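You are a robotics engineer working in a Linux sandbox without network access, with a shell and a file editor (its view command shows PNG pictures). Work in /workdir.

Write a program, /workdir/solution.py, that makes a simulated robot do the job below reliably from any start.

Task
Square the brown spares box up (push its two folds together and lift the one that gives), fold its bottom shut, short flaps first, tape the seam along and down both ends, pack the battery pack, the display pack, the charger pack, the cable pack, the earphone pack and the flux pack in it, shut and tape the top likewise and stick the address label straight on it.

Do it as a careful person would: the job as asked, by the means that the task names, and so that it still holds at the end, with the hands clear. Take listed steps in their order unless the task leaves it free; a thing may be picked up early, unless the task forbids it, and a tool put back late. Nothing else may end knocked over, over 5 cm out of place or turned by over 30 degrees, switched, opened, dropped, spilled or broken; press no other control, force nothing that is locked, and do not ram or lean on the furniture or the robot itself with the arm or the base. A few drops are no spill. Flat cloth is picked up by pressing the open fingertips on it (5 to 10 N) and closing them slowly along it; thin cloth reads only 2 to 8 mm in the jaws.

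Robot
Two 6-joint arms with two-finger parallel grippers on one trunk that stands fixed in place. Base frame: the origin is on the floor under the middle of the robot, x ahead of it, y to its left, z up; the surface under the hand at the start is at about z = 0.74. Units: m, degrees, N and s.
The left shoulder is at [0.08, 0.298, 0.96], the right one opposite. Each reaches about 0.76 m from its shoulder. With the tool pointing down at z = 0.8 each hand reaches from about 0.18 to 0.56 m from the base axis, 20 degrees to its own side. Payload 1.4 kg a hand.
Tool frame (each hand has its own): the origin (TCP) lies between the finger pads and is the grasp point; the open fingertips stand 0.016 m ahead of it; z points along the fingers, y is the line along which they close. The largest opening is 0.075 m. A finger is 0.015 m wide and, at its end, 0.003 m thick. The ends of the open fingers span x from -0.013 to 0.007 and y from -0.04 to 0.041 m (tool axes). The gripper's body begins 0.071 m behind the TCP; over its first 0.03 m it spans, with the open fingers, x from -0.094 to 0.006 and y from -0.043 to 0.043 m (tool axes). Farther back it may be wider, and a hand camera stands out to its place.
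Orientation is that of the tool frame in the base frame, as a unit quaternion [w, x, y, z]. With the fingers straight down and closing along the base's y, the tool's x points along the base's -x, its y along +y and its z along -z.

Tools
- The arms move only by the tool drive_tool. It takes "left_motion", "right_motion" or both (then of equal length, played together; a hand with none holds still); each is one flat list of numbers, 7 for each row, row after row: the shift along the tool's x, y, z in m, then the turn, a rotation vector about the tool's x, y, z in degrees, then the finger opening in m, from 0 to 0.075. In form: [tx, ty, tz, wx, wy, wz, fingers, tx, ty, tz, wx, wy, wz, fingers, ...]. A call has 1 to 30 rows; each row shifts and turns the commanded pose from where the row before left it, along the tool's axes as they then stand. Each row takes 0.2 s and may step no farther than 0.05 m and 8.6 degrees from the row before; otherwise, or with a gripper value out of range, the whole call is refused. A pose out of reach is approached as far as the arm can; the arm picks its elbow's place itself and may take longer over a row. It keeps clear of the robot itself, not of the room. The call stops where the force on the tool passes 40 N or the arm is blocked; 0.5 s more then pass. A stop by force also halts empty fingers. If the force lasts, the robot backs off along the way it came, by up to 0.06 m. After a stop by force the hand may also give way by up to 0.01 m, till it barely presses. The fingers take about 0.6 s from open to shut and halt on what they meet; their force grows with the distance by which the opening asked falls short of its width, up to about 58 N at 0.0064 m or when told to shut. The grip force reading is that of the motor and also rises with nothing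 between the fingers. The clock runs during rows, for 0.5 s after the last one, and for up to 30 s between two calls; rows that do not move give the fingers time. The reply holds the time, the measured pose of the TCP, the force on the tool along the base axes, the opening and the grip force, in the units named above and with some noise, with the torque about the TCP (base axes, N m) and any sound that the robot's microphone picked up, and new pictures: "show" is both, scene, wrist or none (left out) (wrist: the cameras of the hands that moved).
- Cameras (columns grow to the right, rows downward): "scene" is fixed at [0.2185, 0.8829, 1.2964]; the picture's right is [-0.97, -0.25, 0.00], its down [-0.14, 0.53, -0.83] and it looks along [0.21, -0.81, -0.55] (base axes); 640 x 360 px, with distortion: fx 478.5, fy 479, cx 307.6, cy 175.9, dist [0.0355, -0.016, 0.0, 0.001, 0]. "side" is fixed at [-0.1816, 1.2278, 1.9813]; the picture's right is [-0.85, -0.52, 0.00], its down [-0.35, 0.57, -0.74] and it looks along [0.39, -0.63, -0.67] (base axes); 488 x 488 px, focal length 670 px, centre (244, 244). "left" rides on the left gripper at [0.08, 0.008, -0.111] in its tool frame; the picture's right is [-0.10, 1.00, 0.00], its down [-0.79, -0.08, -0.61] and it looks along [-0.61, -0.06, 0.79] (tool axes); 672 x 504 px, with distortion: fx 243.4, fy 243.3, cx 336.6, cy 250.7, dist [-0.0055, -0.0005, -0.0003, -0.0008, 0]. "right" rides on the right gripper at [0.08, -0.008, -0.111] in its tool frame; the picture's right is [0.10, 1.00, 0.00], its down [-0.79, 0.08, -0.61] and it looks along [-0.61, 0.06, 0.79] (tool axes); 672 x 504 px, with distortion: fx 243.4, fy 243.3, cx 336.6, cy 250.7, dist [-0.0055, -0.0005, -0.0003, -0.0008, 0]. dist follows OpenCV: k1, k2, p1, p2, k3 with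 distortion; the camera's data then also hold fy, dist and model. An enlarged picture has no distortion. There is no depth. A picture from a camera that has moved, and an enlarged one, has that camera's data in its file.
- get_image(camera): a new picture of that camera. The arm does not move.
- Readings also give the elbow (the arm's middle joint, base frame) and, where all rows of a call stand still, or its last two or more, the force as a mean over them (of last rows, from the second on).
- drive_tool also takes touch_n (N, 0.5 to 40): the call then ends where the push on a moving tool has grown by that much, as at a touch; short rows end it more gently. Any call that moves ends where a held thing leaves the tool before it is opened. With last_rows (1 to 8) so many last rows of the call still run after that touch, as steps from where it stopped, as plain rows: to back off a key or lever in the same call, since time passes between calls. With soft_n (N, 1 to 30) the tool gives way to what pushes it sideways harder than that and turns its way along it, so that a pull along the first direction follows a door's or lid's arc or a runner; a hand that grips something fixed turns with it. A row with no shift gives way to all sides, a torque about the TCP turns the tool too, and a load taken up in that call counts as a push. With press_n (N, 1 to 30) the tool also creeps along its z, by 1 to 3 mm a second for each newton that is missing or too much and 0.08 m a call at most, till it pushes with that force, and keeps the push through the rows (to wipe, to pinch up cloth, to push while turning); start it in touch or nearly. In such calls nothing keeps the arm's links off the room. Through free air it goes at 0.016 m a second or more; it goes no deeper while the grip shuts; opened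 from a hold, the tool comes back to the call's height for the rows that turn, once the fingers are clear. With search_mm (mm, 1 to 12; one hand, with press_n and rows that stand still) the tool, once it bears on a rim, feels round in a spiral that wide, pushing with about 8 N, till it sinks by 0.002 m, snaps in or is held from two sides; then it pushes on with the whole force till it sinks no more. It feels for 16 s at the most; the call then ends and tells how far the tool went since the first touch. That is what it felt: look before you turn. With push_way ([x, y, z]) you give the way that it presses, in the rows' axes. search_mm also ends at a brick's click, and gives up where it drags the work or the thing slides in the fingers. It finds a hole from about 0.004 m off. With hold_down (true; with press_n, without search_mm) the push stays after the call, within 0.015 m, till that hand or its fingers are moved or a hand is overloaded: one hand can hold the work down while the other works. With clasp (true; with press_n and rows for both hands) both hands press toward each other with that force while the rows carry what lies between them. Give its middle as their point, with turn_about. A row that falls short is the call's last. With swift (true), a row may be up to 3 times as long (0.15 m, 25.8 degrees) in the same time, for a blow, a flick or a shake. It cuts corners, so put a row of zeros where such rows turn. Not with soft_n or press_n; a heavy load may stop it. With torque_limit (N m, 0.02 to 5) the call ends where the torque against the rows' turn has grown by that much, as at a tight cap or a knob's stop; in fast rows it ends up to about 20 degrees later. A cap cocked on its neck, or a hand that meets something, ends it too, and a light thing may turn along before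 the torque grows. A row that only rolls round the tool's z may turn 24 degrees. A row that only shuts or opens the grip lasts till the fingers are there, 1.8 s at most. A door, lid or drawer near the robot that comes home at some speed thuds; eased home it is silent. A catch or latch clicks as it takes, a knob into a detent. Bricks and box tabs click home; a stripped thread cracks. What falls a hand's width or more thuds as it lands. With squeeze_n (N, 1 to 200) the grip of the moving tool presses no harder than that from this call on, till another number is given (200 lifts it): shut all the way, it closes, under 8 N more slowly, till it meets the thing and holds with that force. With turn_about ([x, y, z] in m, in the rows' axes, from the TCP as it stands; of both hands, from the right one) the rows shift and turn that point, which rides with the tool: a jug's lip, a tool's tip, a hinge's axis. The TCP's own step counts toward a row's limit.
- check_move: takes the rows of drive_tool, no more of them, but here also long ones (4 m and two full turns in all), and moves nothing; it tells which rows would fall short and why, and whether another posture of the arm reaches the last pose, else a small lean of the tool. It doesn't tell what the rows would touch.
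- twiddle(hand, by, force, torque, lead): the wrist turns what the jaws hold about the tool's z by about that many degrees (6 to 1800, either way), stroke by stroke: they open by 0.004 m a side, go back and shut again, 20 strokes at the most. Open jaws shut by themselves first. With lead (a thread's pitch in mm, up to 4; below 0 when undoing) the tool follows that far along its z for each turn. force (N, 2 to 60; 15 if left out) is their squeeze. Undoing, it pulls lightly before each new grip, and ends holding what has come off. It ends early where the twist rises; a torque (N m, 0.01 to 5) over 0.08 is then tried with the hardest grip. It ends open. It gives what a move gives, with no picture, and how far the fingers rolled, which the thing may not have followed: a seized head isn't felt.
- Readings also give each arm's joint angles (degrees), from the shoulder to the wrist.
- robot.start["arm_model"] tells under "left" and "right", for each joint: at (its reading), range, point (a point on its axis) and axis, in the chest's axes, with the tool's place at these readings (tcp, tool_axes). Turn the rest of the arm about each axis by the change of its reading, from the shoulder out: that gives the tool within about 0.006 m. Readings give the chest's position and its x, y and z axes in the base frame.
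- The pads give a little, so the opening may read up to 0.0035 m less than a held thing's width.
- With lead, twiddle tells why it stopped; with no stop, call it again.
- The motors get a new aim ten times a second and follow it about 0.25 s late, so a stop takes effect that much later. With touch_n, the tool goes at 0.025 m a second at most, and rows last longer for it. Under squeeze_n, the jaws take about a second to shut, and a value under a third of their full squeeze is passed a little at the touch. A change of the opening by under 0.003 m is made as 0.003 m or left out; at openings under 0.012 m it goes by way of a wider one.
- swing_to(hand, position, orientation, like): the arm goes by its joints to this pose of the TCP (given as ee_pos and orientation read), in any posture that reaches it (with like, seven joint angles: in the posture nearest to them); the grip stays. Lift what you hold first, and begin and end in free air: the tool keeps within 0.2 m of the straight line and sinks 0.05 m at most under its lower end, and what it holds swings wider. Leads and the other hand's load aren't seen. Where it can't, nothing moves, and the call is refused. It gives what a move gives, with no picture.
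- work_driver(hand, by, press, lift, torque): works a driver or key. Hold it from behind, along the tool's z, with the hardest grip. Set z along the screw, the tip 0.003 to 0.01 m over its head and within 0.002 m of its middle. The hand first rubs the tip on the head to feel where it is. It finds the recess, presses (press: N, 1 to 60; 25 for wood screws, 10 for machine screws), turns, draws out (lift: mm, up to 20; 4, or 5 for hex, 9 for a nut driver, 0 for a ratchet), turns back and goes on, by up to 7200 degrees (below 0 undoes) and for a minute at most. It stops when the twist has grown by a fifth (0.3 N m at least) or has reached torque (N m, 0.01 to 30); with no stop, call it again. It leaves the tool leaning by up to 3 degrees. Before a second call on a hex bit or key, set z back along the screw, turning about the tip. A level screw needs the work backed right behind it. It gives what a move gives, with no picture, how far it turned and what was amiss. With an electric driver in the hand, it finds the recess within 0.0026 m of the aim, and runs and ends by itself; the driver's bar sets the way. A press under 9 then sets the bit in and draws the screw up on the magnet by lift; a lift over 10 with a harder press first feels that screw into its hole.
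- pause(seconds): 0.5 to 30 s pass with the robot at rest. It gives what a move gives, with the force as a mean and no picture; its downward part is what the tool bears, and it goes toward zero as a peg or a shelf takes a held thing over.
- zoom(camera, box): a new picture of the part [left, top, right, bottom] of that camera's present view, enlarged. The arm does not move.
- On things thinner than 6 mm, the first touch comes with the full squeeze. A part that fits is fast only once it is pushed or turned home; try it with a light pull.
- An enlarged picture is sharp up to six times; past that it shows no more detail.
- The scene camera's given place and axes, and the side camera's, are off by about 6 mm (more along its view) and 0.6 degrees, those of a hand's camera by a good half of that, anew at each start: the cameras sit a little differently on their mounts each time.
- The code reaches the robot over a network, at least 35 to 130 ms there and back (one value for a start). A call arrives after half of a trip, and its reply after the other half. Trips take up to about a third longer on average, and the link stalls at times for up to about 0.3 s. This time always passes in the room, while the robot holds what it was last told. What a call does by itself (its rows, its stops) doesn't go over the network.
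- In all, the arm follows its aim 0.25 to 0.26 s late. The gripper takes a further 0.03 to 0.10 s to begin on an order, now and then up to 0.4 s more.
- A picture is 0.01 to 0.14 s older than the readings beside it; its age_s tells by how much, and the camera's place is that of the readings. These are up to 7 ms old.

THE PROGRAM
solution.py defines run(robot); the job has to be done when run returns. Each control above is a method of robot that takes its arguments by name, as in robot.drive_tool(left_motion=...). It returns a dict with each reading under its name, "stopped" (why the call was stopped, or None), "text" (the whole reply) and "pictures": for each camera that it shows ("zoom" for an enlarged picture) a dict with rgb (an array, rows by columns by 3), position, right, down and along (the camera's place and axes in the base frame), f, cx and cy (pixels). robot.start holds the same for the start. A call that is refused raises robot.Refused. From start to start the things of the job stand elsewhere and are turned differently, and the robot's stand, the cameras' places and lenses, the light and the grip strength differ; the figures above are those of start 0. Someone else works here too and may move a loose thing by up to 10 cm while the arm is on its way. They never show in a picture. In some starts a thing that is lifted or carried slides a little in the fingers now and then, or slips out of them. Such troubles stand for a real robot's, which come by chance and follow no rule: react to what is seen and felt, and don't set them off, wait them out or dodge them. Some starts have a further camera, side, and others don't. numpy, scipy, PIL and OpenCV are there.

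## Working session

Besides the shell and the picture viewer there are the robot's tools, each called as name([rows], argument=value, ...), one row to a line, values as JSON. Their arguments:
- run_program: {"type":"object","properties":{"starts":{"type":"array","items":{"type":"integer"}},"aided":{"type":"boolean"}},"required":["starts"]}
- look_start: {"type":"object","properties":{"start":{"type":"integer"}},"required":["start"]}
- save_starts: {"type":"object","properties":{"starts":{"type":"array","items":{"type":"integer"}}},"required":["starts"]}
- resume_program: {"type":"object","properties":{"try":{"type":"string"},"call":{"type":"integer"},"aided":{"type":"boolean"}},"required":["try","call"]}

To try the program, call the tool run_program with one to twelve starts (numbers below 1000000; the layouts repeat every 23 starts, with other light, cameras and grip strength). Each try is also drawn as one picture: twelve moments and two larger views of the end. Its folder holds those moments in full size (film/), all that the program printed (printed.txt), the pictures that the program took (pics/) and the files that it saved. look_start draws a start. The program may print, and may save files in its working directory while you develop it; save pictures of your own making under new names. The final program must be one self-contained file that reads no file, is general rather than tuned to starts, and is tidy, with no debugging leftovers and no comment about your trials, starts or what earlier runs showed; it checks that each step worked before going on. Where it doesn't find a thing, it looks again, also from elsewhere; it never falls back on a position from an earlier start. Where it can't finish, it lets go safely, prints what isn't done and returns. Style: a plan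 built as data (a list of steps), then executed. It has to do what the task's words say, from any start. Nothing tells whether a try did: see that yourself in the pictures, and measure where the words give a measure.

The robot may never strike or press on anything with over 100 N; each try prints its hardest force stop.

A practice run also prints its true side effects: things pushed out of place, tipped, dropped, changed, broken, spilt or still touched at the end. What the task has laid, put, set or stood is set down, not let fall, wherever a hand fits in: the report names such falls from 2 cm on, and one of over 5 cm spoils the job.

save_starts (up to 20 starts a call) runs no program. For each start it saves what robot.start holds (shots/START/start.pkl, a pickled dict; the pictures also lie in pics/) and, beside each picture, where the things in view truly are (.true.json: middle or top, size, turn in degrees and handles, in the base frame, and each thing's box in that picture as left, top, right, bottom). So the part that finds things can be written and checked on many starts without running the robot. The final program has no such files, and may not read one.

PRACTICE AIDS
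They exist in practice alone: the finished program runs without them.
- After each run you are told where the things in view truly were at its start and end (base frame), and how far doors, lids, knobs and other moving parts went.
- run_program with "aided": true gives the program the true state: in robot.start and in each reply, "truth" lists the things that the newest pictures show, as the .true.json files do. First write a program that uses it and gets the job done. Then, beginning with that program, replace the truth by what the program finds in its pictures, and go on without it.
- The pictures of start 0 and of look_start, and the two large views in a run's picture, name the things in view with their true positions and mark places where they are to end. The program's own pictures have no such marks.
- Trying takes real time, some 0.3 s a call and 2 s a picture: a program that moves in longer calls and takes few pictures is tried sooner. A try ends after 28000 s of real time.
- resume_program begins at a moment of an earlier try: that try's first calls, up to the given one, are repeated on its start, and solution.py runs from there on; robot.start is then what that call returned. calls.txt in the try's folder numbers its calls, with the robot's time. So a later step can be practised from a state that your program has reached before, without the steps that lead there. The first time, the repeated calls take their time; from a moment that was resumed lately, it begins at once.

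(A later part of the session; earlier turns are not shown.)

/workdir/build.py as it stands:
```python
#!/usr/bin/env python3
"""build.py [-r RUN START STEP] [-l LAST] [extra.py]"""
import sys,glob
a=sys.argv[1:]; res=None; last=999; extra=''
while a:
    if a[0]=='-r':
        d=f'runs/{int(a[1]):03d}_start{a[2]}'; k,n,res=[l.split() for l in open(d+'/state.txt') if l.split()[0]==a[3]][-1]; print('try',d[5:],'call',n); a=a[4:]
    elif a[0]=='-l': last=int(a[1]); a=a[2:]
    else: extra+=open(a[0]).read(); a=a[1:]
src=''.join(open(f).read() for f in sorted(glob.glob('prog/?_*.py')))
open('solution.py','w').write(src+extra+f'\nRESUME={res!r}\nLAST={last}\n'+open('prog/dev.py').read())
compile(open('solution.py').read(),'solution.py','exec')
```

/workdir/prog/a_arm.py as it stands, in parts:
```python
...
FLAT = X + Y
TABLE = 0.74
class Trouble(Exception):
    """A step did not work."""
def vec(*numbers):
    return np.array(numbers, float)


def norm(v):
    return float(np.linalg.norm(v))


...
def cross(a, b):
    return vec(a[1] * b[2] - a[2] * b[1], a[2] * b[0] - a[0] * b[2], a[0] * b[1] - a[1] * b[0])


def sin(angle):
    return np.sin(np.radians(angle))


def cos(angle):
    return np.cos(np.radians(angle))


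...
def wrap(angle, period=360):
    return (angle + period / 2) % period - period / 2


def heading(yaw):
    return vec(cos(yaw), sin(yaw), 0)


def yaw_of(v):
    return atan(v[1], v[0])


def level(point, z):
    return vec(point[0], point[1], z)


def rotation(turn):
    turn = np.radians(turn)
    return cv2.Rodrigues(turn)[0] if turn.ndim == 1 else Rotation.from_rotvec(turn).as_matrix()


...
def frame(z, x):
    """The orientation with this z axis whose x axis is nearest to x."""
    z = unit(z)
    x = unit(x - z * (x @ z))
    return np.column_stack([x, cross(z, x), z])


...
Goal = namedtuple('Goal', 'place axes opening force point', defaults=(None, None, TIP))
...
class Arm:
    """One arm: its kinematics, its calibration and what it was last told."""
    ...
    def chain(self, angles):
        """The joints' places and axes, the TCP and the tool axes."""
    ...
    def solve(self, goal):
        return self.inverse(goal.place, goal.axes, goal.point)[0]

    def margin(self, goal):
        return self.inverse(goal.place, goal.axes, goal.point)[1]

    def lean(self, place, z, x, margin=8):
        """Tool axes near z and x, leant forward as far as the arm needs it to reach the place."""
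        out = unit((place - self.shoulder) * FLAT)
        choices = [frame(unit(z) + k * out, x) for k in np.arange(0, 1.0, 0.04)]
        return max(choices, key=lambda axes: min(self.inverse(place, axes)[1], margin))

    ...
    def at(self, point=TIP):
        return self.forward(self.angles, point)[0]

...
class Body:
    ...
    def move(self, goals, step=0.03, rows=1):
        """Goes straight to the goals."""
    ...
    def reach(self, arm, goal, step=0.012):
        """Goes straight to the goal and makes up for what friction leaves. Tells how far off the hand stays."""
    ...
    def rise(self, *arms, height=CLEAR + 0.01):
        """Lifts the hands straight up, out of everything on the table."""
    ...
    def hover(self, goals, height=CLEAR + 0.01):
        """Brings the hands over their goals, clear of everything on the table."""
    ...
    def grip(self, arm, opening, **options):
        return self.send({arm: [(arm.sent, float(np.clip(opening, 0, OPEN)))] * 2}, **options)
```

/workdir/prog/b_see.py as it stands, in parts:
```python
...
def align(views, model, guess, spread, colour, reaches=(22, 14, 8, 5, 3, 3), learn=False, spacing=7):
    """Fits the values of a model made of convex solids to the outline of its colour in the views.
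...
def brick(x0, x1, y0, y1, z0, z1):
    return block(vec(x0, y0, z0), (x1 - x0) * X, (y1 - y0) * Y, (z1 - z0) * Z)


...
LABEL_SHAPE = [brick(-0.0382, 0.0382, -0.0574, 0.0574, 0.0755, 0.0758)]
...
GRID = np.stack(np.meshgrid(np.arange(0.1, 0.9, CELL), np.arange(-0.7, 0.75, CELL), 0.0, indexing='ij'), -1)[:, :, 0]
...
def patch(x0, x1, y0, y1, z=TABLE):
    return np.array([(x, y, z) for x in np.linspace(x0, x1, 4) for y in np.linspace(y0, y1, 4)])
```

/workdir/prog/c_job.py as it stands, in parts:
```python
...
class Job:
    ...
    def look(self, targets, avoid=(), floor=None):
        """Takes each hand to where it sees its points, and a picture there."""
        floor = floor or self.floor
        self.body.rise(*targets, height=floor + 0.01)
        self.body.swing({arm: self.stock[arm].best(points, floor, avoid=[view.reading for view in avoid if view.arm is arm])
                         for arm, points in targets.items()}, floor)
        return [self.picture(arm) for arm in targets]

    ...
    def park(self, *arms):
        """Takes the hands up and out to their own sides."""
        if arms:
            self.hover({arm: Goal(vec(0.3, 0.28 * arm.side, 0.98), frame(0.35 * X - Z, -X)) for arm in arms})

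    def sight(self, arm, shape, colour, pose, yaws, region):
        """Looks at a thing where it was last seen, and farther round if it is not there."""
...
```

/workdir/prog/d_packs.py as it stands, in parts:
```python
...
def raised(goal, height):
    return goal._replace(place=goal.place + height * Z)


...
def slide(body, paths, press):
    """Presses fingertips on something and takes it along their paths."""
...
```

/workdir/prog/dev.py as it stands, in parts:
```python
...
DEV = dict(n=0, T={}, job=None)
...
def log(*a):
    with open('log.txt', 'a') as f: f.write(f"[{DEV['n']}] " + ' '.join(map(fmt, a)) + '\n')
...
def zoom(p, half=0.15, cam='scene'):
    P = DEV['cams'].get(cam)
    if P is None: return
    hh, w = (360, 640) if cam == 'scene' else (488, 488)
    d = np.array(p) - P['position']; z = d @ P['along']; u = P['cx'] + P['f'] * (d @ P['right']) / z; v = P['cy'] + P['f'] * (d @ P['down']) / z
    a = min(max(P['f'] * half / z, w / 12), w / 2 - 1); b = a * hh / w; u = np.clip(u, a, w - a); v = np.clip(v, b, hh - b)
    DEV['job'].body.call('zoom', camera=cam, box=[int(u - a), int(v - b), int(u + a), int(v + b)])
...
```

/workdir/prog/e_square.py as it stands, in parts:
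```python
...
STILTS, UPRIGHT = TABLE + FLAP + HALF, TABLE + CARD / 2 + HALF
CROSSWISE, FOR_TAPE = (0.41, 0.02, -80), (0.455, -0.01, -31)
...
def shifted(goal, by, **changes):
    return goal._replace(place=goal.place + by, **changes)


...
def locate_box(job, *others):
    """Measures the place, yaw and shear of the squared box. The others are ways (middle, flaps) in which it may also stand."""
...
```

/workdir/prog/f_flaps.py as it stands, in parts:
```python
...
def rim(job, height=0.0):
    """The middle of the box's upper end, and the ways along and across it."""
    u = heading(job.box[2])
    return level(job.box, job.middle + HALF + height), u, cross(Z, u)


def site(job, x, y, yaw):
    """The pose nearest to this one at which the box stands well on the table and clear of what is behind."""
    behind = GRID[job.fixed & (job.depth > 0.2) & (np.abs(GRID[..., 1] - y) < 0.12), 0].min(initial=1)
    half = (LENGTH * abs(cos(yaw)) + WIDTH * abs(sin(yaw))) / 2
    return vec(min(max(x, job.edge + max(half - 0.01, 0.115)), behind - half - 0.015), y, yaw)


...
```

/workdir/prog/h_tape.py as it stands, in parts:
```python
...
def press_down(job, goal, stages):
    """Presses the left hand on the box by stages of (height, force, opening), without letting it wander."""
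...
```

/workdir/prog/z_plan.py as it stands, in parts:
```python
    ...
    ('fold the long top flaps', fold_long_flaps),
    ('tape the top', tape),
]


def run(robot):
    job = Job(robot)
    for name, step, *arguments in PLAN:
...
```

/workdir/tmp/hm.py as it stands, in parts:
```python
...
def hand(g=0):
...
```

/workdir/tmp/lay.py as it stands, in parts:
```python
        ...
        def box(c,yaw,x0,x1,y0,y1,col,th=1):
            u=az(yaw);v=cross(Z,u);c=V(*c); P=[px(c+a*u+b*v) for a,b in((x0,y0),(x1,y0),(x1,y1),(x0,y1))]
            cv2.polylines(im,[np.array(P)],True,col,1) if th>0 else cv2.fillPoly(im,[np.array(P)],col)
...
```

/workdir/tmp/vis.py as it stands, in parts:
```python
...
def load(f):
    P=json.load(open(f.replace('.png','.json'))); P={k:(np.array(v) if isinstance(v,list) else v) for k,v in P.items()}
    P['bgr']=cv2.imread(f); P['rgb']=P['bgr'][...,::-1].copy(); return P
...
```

View /workdir/tmp/m.png

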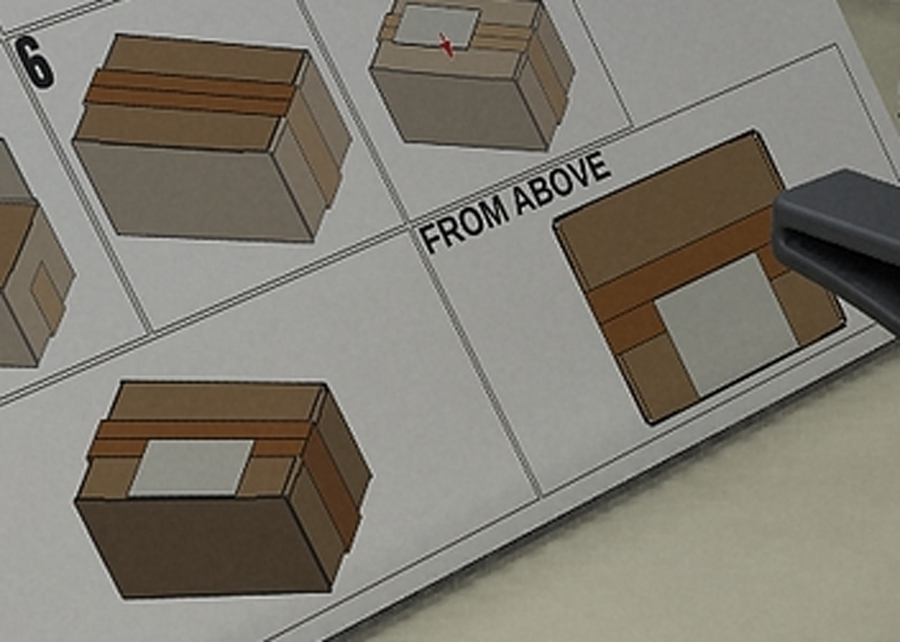

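```bash
cd /workdir; cat > prog/j_label.py <<'E'


# ---------------------------------------------------------------- the label

PINCH, LABEL_HALF, LABEL_ASIDE = vec(-0.042, 0.02, 0), 0.0574, 0.03
DECK = vec(-1, -0.435, 0), vec(0.165, 0.435, 0.865)
BODY = np.vstack([brick(0.08, 0.105, -0.018, 0.018, -0.138, -0.108), brick(-0.094, 0.007, -0.043, 0.043, -0.087, -0.06)])


def pinch(middle, yaw, swing, tilt, side):
    """The goal at the near end of a label with this middle and yaw, the hand turned by swing and dipped by tilt."""
    way = heading(yaw - swing)
    return Goal(middle + rotation(yaw * Z) @ PINCH, frame(cos(tilt) * way - sin(tilt) * Z, side * cross(Z, way)))


def fits(job, goal):
    """Whether the right arm gets to the goal, clear of the robot's deck and of the wall."""
    joints, _, place, axes = job.right.chain(job.right.solve(goal))
    links = np.linspace([joints[2], joints[3], joints[4]], [joints[3], joints[4], place + axes @ vec(-0.044, 0, -0.1)], 6).reshape(-1, 3)
    return job.right.margin(goal) > 3 and all(
        min(np.linalg.norm(points - np.clip(points, *DECK), axis=1).min(), points[:, 1].min() - job.wall) > radius + 0.01
        for points, radius in ((links, 0.04), (place + BODY @ axes.T, 0)))


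def label_place(job):
    """Where the label belongs, on the far flap beside the seam, and its yaw there."""
    middle, u, v = rim(job, 0.003)
    return middle + LABEL_ASIDE * v, yaw_of(-u)


def peel_label(job):
    """Pinches the label's free end and peels it off its feeder. Tells the hand's swing and side."""
    body, arm = job.body, job.right
    job.label = job.sight(arm, LABEL_SHAPE, white, job.label, range(-180, 0, 10), job.table & (GRID[..., 1] < job.wall + 0.26))
    middle, yaw, (target, turn) = level(job.label, TABLE + 0.0757), job.label[2] + 90, label_place(job)
    ways = [(swing, tilt, side) for swing in range(-30, 71, 10) for tilt in (25, 32, 40, 48) for side in (-1, 1)]
    for swing, tilt, side in sorted(ways, key=lambda way: abs(way[0] - 4) + 2 * way[1]):
        goal, laid = pinch(middle, yaw, swing, tilt, side)._replace(opening=0.04), pinch(target, turn, swing, 22, side)
        before, after = shifted(goal, -0.035 * goal.axes[:, 2]), shifted(goal, 0.07 * Z - 0.025 * heading(yaw), opening=0)
        if all(fits(job, stage) for stage in (goal, before, after, raised(before, 0.1), laid, raised(laid, 0.1))):
            break
    else:
        raise Trouble('the label is out of reach')
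    log('pinch', job.label, swing, tilt, side)
    job.rise(arm)
    arm.opening = 0.04
    if body.swing({arm: arm.solve(raised(before, 0.1))}, 0.9) and body.reach(arm, before, 0.02) < 0.01 and body.reach(arm, goal) < 0.008:
        body.grip(arm, 0, squeeze_n=200)
        labrep('shut')
        body.move({arm: shifted(goal, 0.02 * Z - 0.012 * heading(yaw), opening=0)}, 0.008)
        body.move({arm: after}, 0.01)
        labrep('after')
    body.move({arm: raised(arm.goal(), 0.09)}, 0.02)
    return swing, side


def see_label(job, views, end, yaw, pitch, doubt):
    """Fits the middle of the label's pinched end, its yaw, its pitch and its roll."""
    def sheet(x, y, z, yaw, pitch, roll):
        axes = rotation(yaw * Z) @ rotation(pitch * Y) @ rotation(roll * X)
        return [vec(x, y, z) + brick(0, 2 * LABEL_HALF, -0.0382, 0.0382, 0, 0.0003) @ axes.T]

    fit = align(views, sheet, (*end, yaw, pitch, 0), (0.01, 0.01, 0.004 * doubt, 8, 10 * doubt, 10 * doubt), white, (40, 30, 22, 14, 8, 5, 3, 3), spacing=4)
    log('label', fit[:4], 'expected', end, yaw)
    return fit


def lay_label(job, swing, side):
    """Lays the held label on the box from its free end on, holds it there and draws the fingers off it.

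    False if no label is in the hand.
    """
    body, left, right = job.body, job.left, job.right
    target, turn = label_place(job)
    way, views = heading(turn), []
    goal = pinch(target + 0.09 * Z, turn, swing, 22, side)
    body.swing({right: right.solve(raised(goal, 0.03))}, 0.95)
    body.reach(right, goal)
    for _ in range(2):
        views += job.look({left: patch(-0.06, 0.06, -0.08, 0.08, 0.04) + target}, views, 0.97)
    end = target + 0.097 * Z - LABEL_HALF * way
    fit = see_label(job, views, end, turn, 32, 1)
    labrep('held')
    if fit.share < 0.5:
        return False
    spin = rotation(wrap(turn - fit.values[3]) * Z)
    goal = Goal(level(end + spin @ (goal.place - fit.values[:3]), target[2]), spin @ goal.axes)
    finger = Goal(target, left.lean(target, -Z - 0.3 * way, cross(Z, way)), 0)
    job.hover({left: shifted(finger, 0.07 * way)})
    for height, ahead in ((0.065, 0.016), (0.05, 0.014), (0.035, 0.007), (0.022, 0.003), (0.012, 0)):
        body.reach(right, shifted(goal, height * Z + ahead * way))
    labrep('laid')
    body.move({left: shifted(finger, 0.04 * way + 0.02 * Z)})
    for along in (0.04, 0.015, -0.005):
        body.move({left: shifted(finger, along * way + 0.012 * Z)}, 0.015)
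        press_down(job, shifted(finger, along * way), [(0, force, 0) for force in (0, 3, 7)])
        if along > 0:
            body.move({left: shifted(finger, along * way + 0.012 * Z)}, rows=2)
    labrep('pressed')
    body.move({right: raised(goal, 0.016)._replace(opening=0.016)}, rows=4)
    labrep('open')
    body.move({right: shifted(goal, 0.02 * Z - 0.04 * goal.axes[:, 2] * FLAT)}, 0.006)
    labrep('out')
    body.move({left: raised(finger, 0.015), right: raised(right.goal(), 0.08)}, 0.02)
    job.park(right)
    return True


def stick_label(job):
    for _ in range(3):
        if lay_label(job, *peel_label(job)):
            return
        job.body.grip(job.right, 0.04)
    raise Trouble('the label does not come off its feeder')


def smooth_label(job):
    """Strokes the label down in three lanes and checks that it lies flat and straight."""
    left, (target, turn), views = job.left, label_place(job), []
    way, across = heading(turn), heading(turn + 90)
    axes = left.lean(target, -Z - 0.15 * way, across)
    for aside in (0, 0.026, -0.026):
        path = [Goal(target + along * way + aside * across, axes, 0) for along in np.linspace(0.052, -0.056, 12)]
        job.body.move({left: raised(path[0], 0.015)})
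        slide(job.body, {left: path}, 4)
        job.body.move({left: raised(path[-1], 0.02)})
        labrep('lane')
    locate_box(job)
    for _ in range(2):
        views += job.look({left: patch(-0.06, 0.06, -0.08, 0.08, 0) + target}, views)
    fit = see_label(job, views, target - LABEL_HALF * way, turn, 0, 0.1)
    job.park(*job.arms)
    labrep('end')
    if fit.share < 0.6 or abs(wrap(fit.values[3] - job.box[2], 180)) > 6:
        raise Trouble('the label does not lie flat and straight')
E
cat >> prog/dev.py <<'E'
def labrep(tag):
    if not DEV['T']: return
    job = DEV['job']; zoom(job.right.at() if tag in ('shut', 'after') else rim(job)[0] + 0.02 * Z, 0.12); t = DEV['T']['address label']; m, u, v = rim(job, 0.003)
    log('LAB', tag, ((vec(*t['centre']) - m) @ np.column_stack([u, v, Z]) * 1000).round(), 'yaw', wrap(t['yaw'] + 90 - job.box[2], 180), 'tilt', t['tilt'], 'age', DEV['n'] - t['n'], 'F', job.body.reply['right_force'])
E
python3 - <<'E'
p='/workdir/prog/z_plan.py'; s=open(p).read()
s=s.replace("""    ('tape the top', tape),
""","""    ('tape the top', tape),
    ('turn the box for the label', shove, *CROSSWISE),
    ('put the tape gun back', return_gun),
    ('stick the label on', stick_label),
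    ('smooth the label down', smooth_label),
""")
open(p,'w').write(s)
E
cat > tmp/q3.py <<'E'
exec(open('/workdir/tmp/off.py').read())
import types
J=pickle.load(open('tmp/jobs.pkl','rb'))
for s,j in sorted(J.items()):
    job=types.SimpleNamespace(**j); job.right=Arm('right',-1); job.left=Arm('left',1); job.box=vec(*site(job,*CROSSWISE),90); job.middle=UPRIGHT
    middle, yaw, (target, turn) = level(job.label, TABLE + 0.0757), job.label[2] + 90, label_place(job)
    ways = [(swing, tilt, side) for swing in range(-30, 71, 10) for tilt in (25, 32, 40, 48) for side in (-1, 1)]
    for swing, tilt, side in sorted(ways, key=lambda way: abs(way[0] - 4) + 2 * way[1]):
        goal, laid = pinch(middle, yaw, swing, tilt, side)._replace(opening=0.04), pinch(target, turn, swing, 22, side)
        before, after = shifted(goal, -0.035 * goal.axes[:, 2]), shifted(goal, 0.07 * Z - 0.025 * heading(yaw), opening=0)
        if all(fits(job, stage) for stage in (goal, before, after, raised(before, 0.1), laid, raised(laid, 0.1))):
            way=heading(turn); f=[Goal(target+a*way, job.left.lean(target, -Z - 0.3 * way, k*cross(Z, way)), 0) for a in (0.05,-0.056) for k in (1,-1)]
            print(s,job.box[:2].round(2),swing,tilt,side,job.right.solve(goal).round(),job.right.solve(laid).round(),[round(job.left.margin(g)) for g in f]); break
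    else: print(s,'none')
E
python3 tmp/q3.py
```

```text
0 [0.41 0.02] 20 25 1 [-17.  40. 135. -60.  87.  89.] [ 16.  40. 117. -24.  33.  52.] [39, -4, 26, 4]
1 [0.41 0.02] 0 25 1 [-36.  34. 150. -65.  60.  74.] [15. 52. 85. 29. 23. 14.] [39, -4, 26, 4]
2 [0.41 0.02] 10 25 1 [-20.  55.  97. -35.  73.  82.] [ 15.  45. 104.  -1.  26.  36.] [39, -4, 26, 4]
3 [0.41 0.02] 0 25 1 [-35.  35. 146. -61.  58.  73.] [15. 52. 85. 29. 23. 14.] [39, -4, 26, 4]
4 [0.41 0.02] -10 25 1 [ 14.  42. 126. -49. 119. 105.] [ 16.  66.  58.  65.  22. -10.] [39, -4, 26, 4]
5 [0.41 0.02] 0 25 1 [-27.  42. 128. -53.  68.  79.] [15. 52. 85. 29. 23. 14.] [39, -4, 26, 4]
6 [0.41 0.02] 10 25 1 [-27.  40. 134. -57.  71.  81.] [ 15.  45. 104.  -1.  26.  36.] [39, -4, 26, 4]
7 [0.41 0.02] 0 25 1 [-27.  35. 152. -69.  65.  78.] [15. 52. 85. 29. 23. 14.] [39, -4, 26, 4]
8 [0.41 0.02] 0 25 1 [-24.  36. 145. -65.  70.  80.] [15. 52. 85. 29. 23. 14.] [39, -4, 26, 4]
9 [0.46 0.02] 0 25 1 [-10.  46. 118. -49.  83.  87.] [14. 63. 64. 43. 22. 11.] [30, -7, -12, 1]
10 [0.41 0.02] 0 25 1 [-26.  34. 159. -76.  70.  80.] [15. 52. 85. 29. 23. 14.] [39, -4, 26, 4]
11 [0.45 0.02] 20 25 1 [ -6.  46. 119. -49.  95.  92.] [ 14.  45. 106. -17.  32.  50.] [32, -6, -3, 2]
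14 [0.41 0.02] 0 25 1 [  8.  53.  99. -32. 123. 108.] [15. 52. 85. 29. 23. 14.] [39, -4, 26, 4]
15 [0.41 0.02] 0 25 1 [ -2.  42. 128. -53. 110. 100.] [15. 52. 85. 29. 23. 14.] [39, -4, 26, 4]
17 [0.41 0.02] 10 32 1 [-14.  24. 162. -64.  86.  88.] [ 15.  45. 104.  -1.  26.  36.] [39, -4, 26, 4]
20 [0.41 0.02] 50 40 -1 [ 18.  -2. 169. -12. 134. -34.] [ 39.  32. 148. -68.  79. -94.] [39, -4, 26, 4]
21 [0.41 0.02] 20 25 1 [-27.  54.  97. -30.  56.  71.] [ 16.  40. 117. -24.  33.  52.] [39, -4, 26, 4]
22 [0.41 0.02] 0 25 1 [-35.  44. 122. -46.  59.  74.] [15. 52. 85. 29. 23. 14.] [39, -4, 26, 4]
```

```bash
cd /workdir; python3 - <<'E'
p='/workdir/prog/j_label.py'; s=open(p).read()
s=s.replace("""    axes = left.lean(target, -Z - 0.15 * way, across)
    for aside in (0, 0.026, -0.026):
        path = [Goal(target + along * way + aside * across, axes, 0) for along in np.linspace(0.052, -0.056, 12)]
""","""    for aside in (0, 0.026, -0.026):
        places = target + aside * across + np.linspace(0.052, -0.056, 12)[:, None] * way
        path = [Goal(place, left.lean(place + 0.02 * Z, -Z - 0.15 * way, across), 0) for place in places]
""")
s=s.replace("finger = Goal(target, left.lean(target, -Z - 0.3 * way, cross(Z, way)), 0)","finger = Goal(target, left.lean(target + 0.02 * Z, -Z - 0.3 * way, cross(Z, way)), 0)")
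open(p,'w').write(s)
E
./build.py
```

```text
(no output)
```

run_program(starts=[22,0,1,9], aided=true)

```text
start 22: the program ran to its end; ended at 562 s after 378 calls; force stops 0; side effects: so gun is still touched; picture: runs/079_start22/film.png
truly, at the start (base frame, m): brown spares box middle [0.46, 0.005, 0.742], turned -90.0 degrees; battery pack middle [0.604, 0.322, 0.751], turned 67.0 degrees; brown spares box inside top [0.418, 0.005, 0.818], turned -90.0 degrees; display pack middle [0.375, 0.304, 0.752], turned 9.0 degrees; charger pack middle [0.541, 0.175, 0.758], turned -10.0 degrees; cable pack middle [0.619, 0.228, 0.754], turned -87.0 degrees; earphone pack middle [0.63, -0.141, 0.755], turned 52.0 degrees; flux pack middle [0.638, 0.062, 0.756], turned -4.0 degrees; address label middle [0.595, -0.497, 0.815], turned -90.0 degrees; brown spares box back bottom flap middle [0.374, -0.145, 0.751], turned to 0.0 degrees (shut 90.0, open 0.0); brown spares box front bottom flap middle [0.374, 0.005, 0.742], turned to 0.0 degrees (shut 90.0, open 0.0); brown spares box back wall middle [0.46, -0.145, 0.751], turned to 178.0 degrees (shut 90.0, open 0.0); brown spares box left bottom flap middle [0.378, 0.04, 0.748], turned to 0.0 degrees (shut 90.0, open 0.0); brown spares box left wall middle [0.46, 0.04, 0.748], turned to 2.0 degrees (shut 90.0, open 0.0); brown spares box back top flap middle [0.546, -0.145, 0.751], turned to 0.0 degrees (shut 90.0, open 0.0); brown spares box front top flap middle [0.546, 0.005, 0.742], turned to 0.0 degrees (shut 90.0, open 0.0)
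truly, at the end (base frame, m): brown spares box middle [0.42, -0.087, 0.864], turned -31.0 degrees; battery pack middle [0.604, 0.322, 0.751], turned 67.0 degrees; display pack middle [0.375, 0.304, 0.752], turned 9.0 degrees; charger pack middle [0.359, 0.49, 0.758], turned -173.0 degrees; cable pack middle [0.344, 0.41, 0.754], turned -9.0 degrees; earphone pack middle [0.694, 0.292, 0.755], turned 89.0 degrees; flux pack middle [0.516, 0.285, 0.756], turned 16.0 degrees; address label middle [0.595, -0.497, 0.815], turned -90.0 degrees; red tape gun middle [0.483, -0.345, 0.833], turned 50.0 degrees; label feeder middle [0.621, -0.497, 0.777], turned -90.0 degrees; brown spares box left wall middle [0.366, 0.034, 0.864], turned to 87.4 degrees (shut 90.0, open 0.0); brown spares box left bottom flap middle [0.398, 0.013, 0.906], turned to 93.7 degrees (shut 90.0, open 0.0); brown spares box front top flap middle [0.421, -0.086, 0.778], turned to 2.1 degrees (shut 90.0, open 0.0); brown spares box right wall middle [0.559, -0.08, 0.864], turned to 87.4 degrees (shut 90.0, open 0.0); brown spares box back bottom flap middle [0.489, 0.015, 0.936], turned to 51.5 degrees (shut 90.0, open 0.0); brown spares box right top flap middle [0.558, -0.08, 0.782], turned to -0.0 degrees (shut 90.0, open 0.0)
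truly, parts that move: brown spares box back bottom flap turns from 90 (shut) to 0 (open) degrees: 0 at the start, -1.5 to 90.5 on the way, 51.5 at the end; brown spares box front bottom flap turns from 90 (shut) to 0 (open) degrees: 0 at the start, 0 to 90.4 on the way, 51.2 at the end; brown spares box back wall turns from 90 (shut) to 0 (open) degrees: 178 at the start, 45 to 178 on the way, 92.6 at the end; brown spares box left bottom flap turns from 90 (shut) to 0 (open) degrees: 0 at the start, 0 to 155.1 on the way, 93.7 at the end; brown spares box left wall turns from 90 (shut) to 0 (open) degrees: 2 at the start, 2 to 135 on the way, 87.4 at the end; brown spares box back top flap turns from 90 (shut) to 0 (open) degrees: 0 at the start, -1.2 to 4.4 on the way, 0.5 at the end; brown spares box front top flap turns from 90 (shut) to 0 (open) degrees: 0 at the start, -0.5 to 4.3 on the way, 2.1 at the end; brown spares box right top flap turns from 90 (shut) to 0 (open) degrees: -0 at the start, -0 to -0 on the way, -0 at the end
TROUBLE the tape gun has slipped

start 0: the program ran to its end; ended at 314 s after 197 calls; force stops 0; side effects: none; picture: runs/079_start0/film.png
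truly, at the start (base frame, m): brown spares box middle [0.38, 0.088, 0.742], turned -88.0 degrees; battery pack middle [0.638, 0.177, 0.751], turned 23.0 degrees; brown spares box inside top [0.337, 0.086, 0.818], turned -88.0 degrees; display pack middle [0.36, 0.274, 0.752], turned -154.0 degrees; charger pack middle [0.541, 0.328, 0.758], turned 38.0 degrees; cable pack middle [0.631, 0.374, 0.754], turned -170.0 degrees; earphone pack middle [0.352, 0.425, 0.755], turned 172.0 degrees; flux pack middle [0.45, 0.366, 0.756], turned -152.0 degrees; address label middle [0.606, -0.405, 0.815], turned -83.0 degrees; brown spares box back bottom flap middle [0.3, -0.066, 0.751], turned to 0.0 degrees (shut 90.0, open 0.0); brown spares box back wall middle [0.386, -0.062, 0.751], turned to 178.0 degrees (shut 90.0, open 0.0); brown spares box front bottom flap middle [0.293, 0.084, 0.742], turned to 0.0 degrees (shut 90.0, open 0.0); brown spares box left bottom flap middle [0.296, 0.119, 0.748], turned to 0.0 degrees (shut 90.0, open 0.0); brown spares box left wall middle [0.378, 0.123, 0.748], turned to 2.0 degrees (shut 90.0, open 0.0); brown spares box back top flap middle [0.472, -0.058, 0.751], turned to 0.0 degrees (shut 90.0, open 0.0); brown spares box front top flap middle [0.466, 0.091, 0.742], turned to 0.0 degrees (shut 90.0, open 0.0)
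truly, at the end (base frame, m): brown spares box middle [0.356, 0.123, 0.742], turned -83.0 degrees; battery pack middle [0.468, 0.291, 0.751], turned 32.0 degrees; display pack middle [0.35, 0.525, 0.752], turned 7.0 degrees; charger pack middle [0.541, 0.328, 0.758], turned 38.0 degrees; cable pack middle [0.631, 0.374, 0.754], turned -170.0 degrees; earphone pack middle [0.352, 0.425, 0.755], turned 172.0 degrees; flux pack middle [0.45, 0.366, 0.756], turned -152.0 degrees; address label middle [0.606, -0.405, 0.815], turned -83.0 degrees; red tape gun middle [0.468, -0.233, 0.769], turned 1.0 degrees; brown spares box right top flap middle [0.453, 0.009, 0.817], turned to -0.0 degrees (shut 90.0, open 0.0); label feeder middle [0.632, -0.401, 0.777], turned -83.0 degrees; brown spares box right wall middle [0.372, -0.002, 0.817], turned to 79.6 degrees (shut 90.0, open 0.0); brown spares box right bottom flap middle [0.29, -0.012, 0.817], turned to -0.0 degrees (shut 90.0, open 0.0); brown spares box back top flap middle [0.445, 0.107, 0.893], turned to 0.0 degrees (shut 90.0, open 0.0); brown spares box back wall middle [0.359, 0.096, 0.893], turned to 100.4 degrees (shut 90.0, open 0.0); brown spares box left top flap middle [0.425, 0.23, 0.818], turned to 0.6 degrees (shut 90.0, open 0.0)
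truly, parts that move: brown spares box back bottom flap turns from 90 (shut) to 0 (open) degrees: 0 at the start, 0 to 0 on the way, 0 at the end; brown spares box back wall turns from 90 (shut) to 0 (open) degrees: 178 at the start, 45 to 178 on the way, 100.4 at the end; brown spares box front bottom flap turns from 90 (shut) to 0 (open) degrees: 0 at the start, 0 to 0 on the way, 0 at the end; brown spares box left bottom flap turns from 90 (shut) to 0 (open) degrees: 0 at the start, 0 to 0 on the way, 0 at the end; brown spares box left wall turns from 90 (shut) to 0 (open) degrees: 2 at the start, 2 to 135 on the way, 79.6 at the end; brown spares box back top flap turns from 90 (shut) to 0 (open) degrees: 0 at the start, 0 to 0 on the way, 0 at the end; brown spares box front top flap turns from 90 (shut) to 0 (open) degrees: 0 at the start, 0 to 0.1 on the way, 0.1 at the end; brown spares box left top flap turns from 90 (shut) to 0 (open) degrees: 0 at the start, 0 to 0.6 on the way, 0.6 at the end
TROUBLE the box is not to be seen

start 1: the program ran to its end; ended at 281 s after 198 calls; force stops 0; side effects: none; picture: runs/079_start1/film.png
truly, at the start (base frame, m): brown spares box middle [0.335, 0.049, 0.742], turned -59.0 degrees; battery pack middle [0.255, 0.259, 0.751], turned -80.0 degrees; brown spares box inside top [0.299, 0.027, 0.818], turned -59.0 degrees; display pack middle [0.601, 0.361, 0.752], turned -164.0 degrees; charger pack middle [0.236, 0.429, 0.758], turned 9.0 degrees; cable pack middle [0.5, 0.32, 0.754], turned -74.0 degrees; earphone pack middle [0.471, 0.246, 0.755], turned 88.0 degrees; flux pack middle [0.352, 0.361, 0.756], turned 103.0 degrees; address label middle [0.488, -0.451, 0.815],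 turned -92.0 degrees; brown spares box front bottom flap middle [0.261, 0.004, 0.742], turned to 0.0 degrees (shut 90.0, open 0.0); brown spares box left bottom flap middle [0.246, 0.036, 0.748], turned to 0.0 degrees (shut 90.0, open 0.0); brown spares box back bottom flap middle [0.339, -0.124, 0.751], turned to 0.0 degrees (shut 90.0, open 0.0); brown spares box left wall middle [0.317, 0.079, 0.748], turned to 2.0 degrees (shut 90.0, open 0.0); brown spares box back wall middle [0.413, -0.079, 0.751], turned to 178.0 degrees (shut 90.0, open 0.0); brown spares box left top flap middle [0.387, 0.121, 0.748], turned to 0.0 degrees (shut 90.0, open 0.0); brown spares box front top flap middle [0.409, 0.093, 0.742], turned to 0.0 degrees (shut 90.0, open 0.0)
truly, at the end (base frame, m): brown spares box middle [0.279, 0.001, 0.864], turned -66.0 degrees; battery pack middle [0.255, 0.259, 0.751], turned -80.0 degrees; brown spares box inside top [0.349, 0.032, 0.906], turned -66.0 degrees; display pack middle [0.601, 0.361, 0.752], turned -164.0 degrees; charger pack middle [0.236, 0.429, 0.758], turned 9.0 degrees; cable pack middle [0.5, 0.32, 0.754], turned -74.0 degrees; earphone pack middle [0.301, 0.515, 0.755], turned -167.0 degrees; flux pack middle [0.352, 0.361, 0.756], turned 103.0 degrees; address label middle [0.488, -0.451, 0.815], turned -92.0 degrees; brown spares box right bottom flap middle [0.4, -0.091, 0.946], turned to 1.4 degrees (shut 90.0, open 0.0); brown spares box right wall middle [0.4, -0.092, 0.864], turned to 72.4 degrees (shut 90.0, open 0.0); red tape gun middle [0.452, -0.284, 0.769], turned -6.0 degrees; brown spares box back bottom flap middle [0.431, 0.019, 0.95], turned to 0.0 degrees (shut 90.0, open 0.0); brown spares box right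 top flap middle [0.4, -0.092, 0.782], turned to -0.0 degrees (shut 90.0, open 0.0); label feeder middle [0.514, -0.452, 0.777], turned -92.0 degrees; brown spares box back wall middle [0.431, 0.019, 0.864], turned to 107.6 degrees (shut 90.0, open 0.0)
truly, parts that move: brown spares box front bottom flap turns from 90 (shut) to 0 (open) degrees: 0 at the start, 0 to 0.3 on the way, 0.2 at the end; brown spares box left bottom flap turns from 90 (shut) to 0 (open) degrees: 0 at the start, 0 to 1.1 on the way, 1.1 at the end; brown spares box back bottom flap turns from 90 (shut) to 0 (open) degrees: 0 at the start, 0 to 0 on the way, 0 at the end; brown spares box left wall turns from 90 (shut) to 0 (open) degrees: 2 at the start, 2 to 135 on the way, 72.4 at the end; brown spares box back wall turns from 90 (shut) to 0 (open) degrees: 178 at the start, 45 to 178 on the way, 107.6 at the end; brown spares box left top flap turns from 90 (shut) to 0 (open) degrees: 0 at the start, 0 to 0 on the way, 0 at the end; brown spares box front top flap turns from 90 (shut) to 0 (open) degrees: 0 at the start, 0 to 0.1 on the way, 0.1 at the end; brown spares box back top flap turns from 90 (shut) to 0 (open) degrees: 0 at the start, 0 to 0 on the way, -0 at the end
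TROUBLE the box is not to be seen

start 9: the program ran to its end; ended at 268 s after 197 calls; force stops 0; side effects: so carton left bottom is still touched; picture: runs/079_start9/film.png
truly, at the start (base frame, m): brown spares box middle [0.521, 0.133, 0.742], turned -98.0 degrees; battery pack middle [0.43, 0.491, 0.751], turned -145.0 degrees; brown spares box inside top [0.479, 0.139, 0.818], turned -98.0 degrees; display pack middle [0.71, 0.351, 0.752], turned -107.0 degrees; charger pack middle [0.708, 0.2, 0.758], turned -112.0 degrees; cable pack middle [0.598, 0.474, 0.754], turned 77.0 degrees; earphone pack middle [0.55, 0.312, 0.755], turned 124.0 degrees; flux pack middle [0.502, 0.407, 0.756], turned 96.0 degrees; address label middle [0.657, -0.348, 0.815], turned -91.0 degrees; brown spares box back bottom flap middle [0.414, -0.003, 0.751], turned to 0.0 degrees (shut 90.0, open 0.0); brown spares box right bottom flap middle [0.412, -0.038, 0.744], turned to -0.0 degrees (shut 90.0, open 0.0); brown spares box back wall middle [0.499, -0.015, 0.751], turned to 178.0 degrees (shut 90.0, open 0.0); brown spares box front bottom flap middle [0.436, 0.146, 0.742], turned to 0.0 degrees (shut 90.0, open 0.0); brown spares box left bottom flap middle [0.445, 0.18, 0.748], turned to 0.0 degrees (shut 90.0, open 0.0); red tape gun middle [0.514, -0.197, 0.769], turned 1.0 degrees; brown spares box back top flap middle [0.584, -0.028, 0.751], turned to 0.0 degrees (shut 90.0, open 0.0)
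truly, at the end (base frame, m): brown spares box middle [0.318, 0.141, 0.741], turned -67.0 degrees; battery pack middle [0.43, 0.491, 0.751], turned -145.0 degrees; brown spares box inside top [0.275, 0.125, 0.816], turned -67.0 degrees; display pack middle [0.71, 0.351, 0.752], turned -107.0 degrees; charger pack middle [0.649, 0.287, 0.758], turned -104.0 degrees; cable pack middle [0.598, 0.474, 0.754], turned 77.0 degrees; earphone pack middle [0.552, 0.333, 0.755], turned 117.0 degrees; flux pack middle [0.502, 0.407, 0.756], turned 96.0 degrees; address label middle [0.657, -0.348, 0.815], turned -91.0 degrees; brown spares box back top flap middle [0.393, 0.168, 0.897], turned to 1.6 degrees (shut 90.0, open 0.0); brown spares box left top flap middle [0.349, 0.272, 0.819], turned to 1.3 degrees (shut 90.0, open 0.0); brown spares box back wall middle [0.313, 0.134, 0.894], turned to 93.0 degrees (shut 90.0, open 0.0); red tape gun middle [0.514, -0.197, 0.769], turned 1.0 degrees; brown spares box left wall middle [0.273, 0.241, 0.816], turned to 87.0 degrees (shut 90.0, open 0.0); brown spares box right bottom flap middle [0.283, 0.003, 0.816], turned to -0.0 degrees (shut 90.0, open 0.0); brown spares box right top flap middle [0.435, 0.066, 0.823], turned to -0.0 degrees (shut 90.0, open 0.0)
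truly, parts that move: brown spares box back bottom flap turns from 90 (shut) to 0 (open) degrees: 0 at the start, 0 to 1.2 on the way, 1.2 at the end; brown spares box right bottom flap turns from 90 (shut) to 0 (open) degrees: -0 at the start, -0 to -0 on the way, -0 at the end; brown spares box back wall turns from 90 (shut) to 0 (open) degrees: 178 at the start, 45 to 178 on the way, 93 at the end; brown spares box front bottom flap turns from 90 (shut) to 0 (open) degrees: 0 at the start, 0 to 1 on the way, 1 at the end; brown spares box left bottom flap turns from 90 (shut) to 0 (open) degrees: 0 at the start, 0 to 0 on the way, 0 at the end; brown spares box back top flap turns from 90 (shut) to 0 (open) degrees: 0 at the start, 0 to 2.8 on the way, 1.6 at the end; brown spares box right wall turns from 90 (shut) to 0 (open) degrees: 2 at the start, 2 to 135 on the way, 87.3 at the end; brown spares box left wall turns from 90 (shut) to 0 (open) degrees: 2 at the start, 2 to 135 on the way, 87 at the end
TROUBLE the box is not to be seen
```

```bash
cd /workdir; ls -la --time-style=full-iso runs/079_*/log.txt runs/079_*/calls.txt | cut -c30-; for s in 0 1 9; do echo "## $s"; sed -n '/==== 4 /,$p' runs/079_start$s/log.txt | cut -c1-200; done; echo; sed -n '/==== 9 /,$p' runs/079_start22/log.txt | cut -c1-200
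```

```text
4 1970-01-01 00:00:00.000000000 +0000 runs/079_start0/calls.txt
7 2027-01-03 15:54:44.362283060 +0000 runs/079_start0/log.txt
1 1970-01-01 00:00:00.000000000 +0000 runs/079_start1/calls.txt
0 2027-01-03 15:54:33.790282614 +0000 runs/079_start1/log.txt
9 1970-01-01 00:00:00.000000000 +0000 runs/079_start22/calls.txt
8 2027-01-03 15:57:49.586290872 +0000 runs/079_start22/log.txt
5 1970-01-01 00:00:00.000000000 +0000 runs/079_start9/calls.txt
6 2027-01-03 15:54:31.558282520 +0000 runs/079_start9/log.txt
## 0
[159] ==== 4 stand it bottom up  clock 263.8
[163] clasp l tip [0.333 0.197 0.82] e [1 0 1] F (-2.9 4.5 0.3) g 0
[163] clasp r tip [0.347 -0.032 0.818] e [-1 -1 -1] F (-1.4 -5.6 2.1) g 0
[166] up T: c= front=[0.356, 0.123, 0.742] yaw=-83.0 tilt=0 th=[79.6] 
[169] over T: c= front=[0.356, 0.123, 0.742] yaw=-83.0 tilt=0 th=[79.6] 
[172] down T: c= front=[0.356, 0.123, 0.742] yaw=-83.0 tilt=0 th=[79.6] 
[177]  T: c= front=[0.356, 0.123, 0.742] yaw=-83.0 tilt=0 th=[79.6] 
[183] standing [0.4262 0.01145 -77.36 86.33] (0.03399) 19 T: c= front=[0.356, 0.123, 0.742] yaw=-83.0 tilt=0 th=[79.6] 
[189] standing [0.3233 0.1161 -83.12 90.46] (0.1705) 133 T: c= front=[0.356, 0.123, 0.742] yaw=-83.0 tilt=0 th=[79.6] 
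[195] standing [0.3126 0.1153 -89.36 95.64] (0.121) 136 T: c= front=[0.356, 0.123, 0.742] yaw=-83.0 tilt=0 th=[79.6] 
[195] TROUBLE the box is not to be seen
[197]  T: c= front=[0.356, 0.123, 0.742] yaw=-83.0 tilt=0 th=[79.6] 
## 1
[160] ==== 4 stand it bottom up  clock 235.5
[164] clasp l tip [0.341 0.173 0.82] e [-2 -1 1] F (-1.9 2.9 -1.3) g 0
[164] clasp r tip [0.36 -0.053 0.819] e [2 0 -0] F (3 -1.5 -0.9) g 0
[167] up T: c= front=[0.291, 0.057, 0.855] yaw=-83.0 tilt=65 th=[83.0] 
[170] over T: c=[0.3545 0.02267 0.864] front=[0.272, 0.02, 0.864] yaw=-67.0 tilt=90 th=[66.6] 
[173] down T: c=[0.3625 0.021 0.866] front=[0.28, 0.017, 0.866] yaw=-66.0 tilt=91 th=[66.5] 
[178]  T: c=[0.3586 0.0116 0.864] front=[0.279, 0.001, 0.864] yaw=-66.0 tilt=90 th=[72.4] 
[184] standing [0.4028 0.02708 -87.37 94.41] (0.2462) 164 T: c=[0.3586 0.0116 0.864] front=[0.279, 0.001, 0.864] yaw=-66.0 tilt=90 th=[72.4] 
[190] standing [0.283 0.008572 -106.8 113.2] (0.352) 264 T: c=[0.3586 0.0116 0.864] front=[0.279, 0.001, 0.864] yaw=-66.0 tilt=90 th=[72.4] 
[196] standing [0.2858 0.007825 -105.1 111.6] (0.3569) 399 T: c=[0.3586 0.0116 0.864] front=[0.279, 0.001, 0.864] yaw=-66.0 tilt=90 th=[72.4] 
[196] TROUBLE the box is not to be seen
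[198]  T: c=[0.3586 0.0116 0.864] front=[0.279, 0.001, 0.864] yaw=-66.0 tilt=90 th=[72.4] 
## 9
[159] ==== 4 stand it bottom up  clock 217.6
[160] TEXT (hardest press of base, trunk or arm so far: 42 N)
[161] TEXT (hardest press of base, trunk or arm so far: 42 N)
[162] TEXT (hardest press of base, trunk or arm so far: 42 N)
[163] TEXT (hardest press of base, trunk or arm so far: 42 N)
[163] clasp l tip [0.4 0.239 0.817] e [-4 -2 -2] F (0 2.6 -2.9) g 0
[163] clasp r tip [0.416 0.015 0.822] e [1 2 3] F (-4.5 -4.5 1.2) g 0
[164] TEXT (hardest press of base, trunk or arm so far: 42 N)
[166] up T: c= front=[0.355, 0.131, 0.829] yaw=-81.0 tilt=43 th=[83.3] 
[167] TEXT (hardest press of base, trunk or arm so far: 42 N)
[169] over T: c= front=[0.343, 0.14, 0.745] yaw=-68.0 tilt=21 th=[73.5] 
[170] TEXT (hardest press of base, trunk or arm so far: 42 N)
[172] down T: c= front=[0.32, 0.141, 0.739] yaw=-68.0 tilt=9 th=[73.0] KT=2
[173] TEXT (hardest press of base, trunk or arm so far: 42 N)
[174] TEXT (hardest press of base, trunk or arm so far: 42 N)
[175] TEXT (hardest press of base, trunk or arm so far: 42 N)
[177]  T: c= front=[0.318, 0.141, 0.741] yaw=-67.0 tilt=2 th=[87.7] 
[178] TEXT (hardest press of base, trunk or arm so far: 42 N)
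[181] TEXT (hardest press of base, trunk or arm so far: 42 N)
[183] standing [0.4522 0.009023 -75.21 97.2] (0.04912) 28 T: c= front=[0.318, 0.141, 0.741] yaw=-67.0 tilt=3 th=[87.5] 
[184] TEXT (hardest press of base, trunk or arm so far: 42 N)
[187] TEXT (hardest press of base, trunk or arm so far: 42 N)
[189] standing [0.3744 0.1641 -73.08 95.6] (0.1549) 129 T: c= front=[0.318, 0.141, 0.741] yaw=-67.0 tilt=3 th=[87.3] 
[190] TEXT (hardest press of base, trunk or arm so far: 42 N)
[193] TEXT (hardest press of base, trunk or arm so far: 42 N)
[195] standing [0.3315 0.1292 -121.1 90.03] (0.05033) 53 T: c= front=[0.318, 0.141, 0.741] yaw=-67.0 tilt=3 th=[87.0] 
[195] TROUBLE the box is not to be seen
[197]  T: c= front=[0.318, 0.141, 0.741] yaw=-67.0 tilt=3 th=[87.0] 

[363] ==== 9 tape the bottom  clock 538.8
[368] find scarlet [0.472 -0.352 44] 0.7423 [0.4737 -0.3531 49.73] 0.9604 194
[368] gun [0.4737 -0.3531 49.73] (0.485 -0.351 0.769) 49
[371] close ([0.473 -0.3514 49.64] [0.001747 0.001871 0.3375] 0.9109 92)
[374] grip r tip [0.458 -0.402 0.744] e [2 -2 -0] F (-0.9 -0.4 2.1) g 0.0219
[375] lifted r tip [0.461 -0.392 0.852] e [5 8 -2] F (0.2 -0.6 -6.8) g 0.0219
[376] grip ([10.52 -0.005112 -1.588e-05 0.0001089] [8.097 0.004672 0.001994 0.001376] 0.1176 6) 0.0219
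[376] TROUBLE the tape gun has slipped
[378]  T: c=[0.4626 -0.02275 0.864] front=[0.42, -0.087, 0.864] yaw=-31.0 tilt=90 th=[87.4] FT=2 KB=52 LB=94
```

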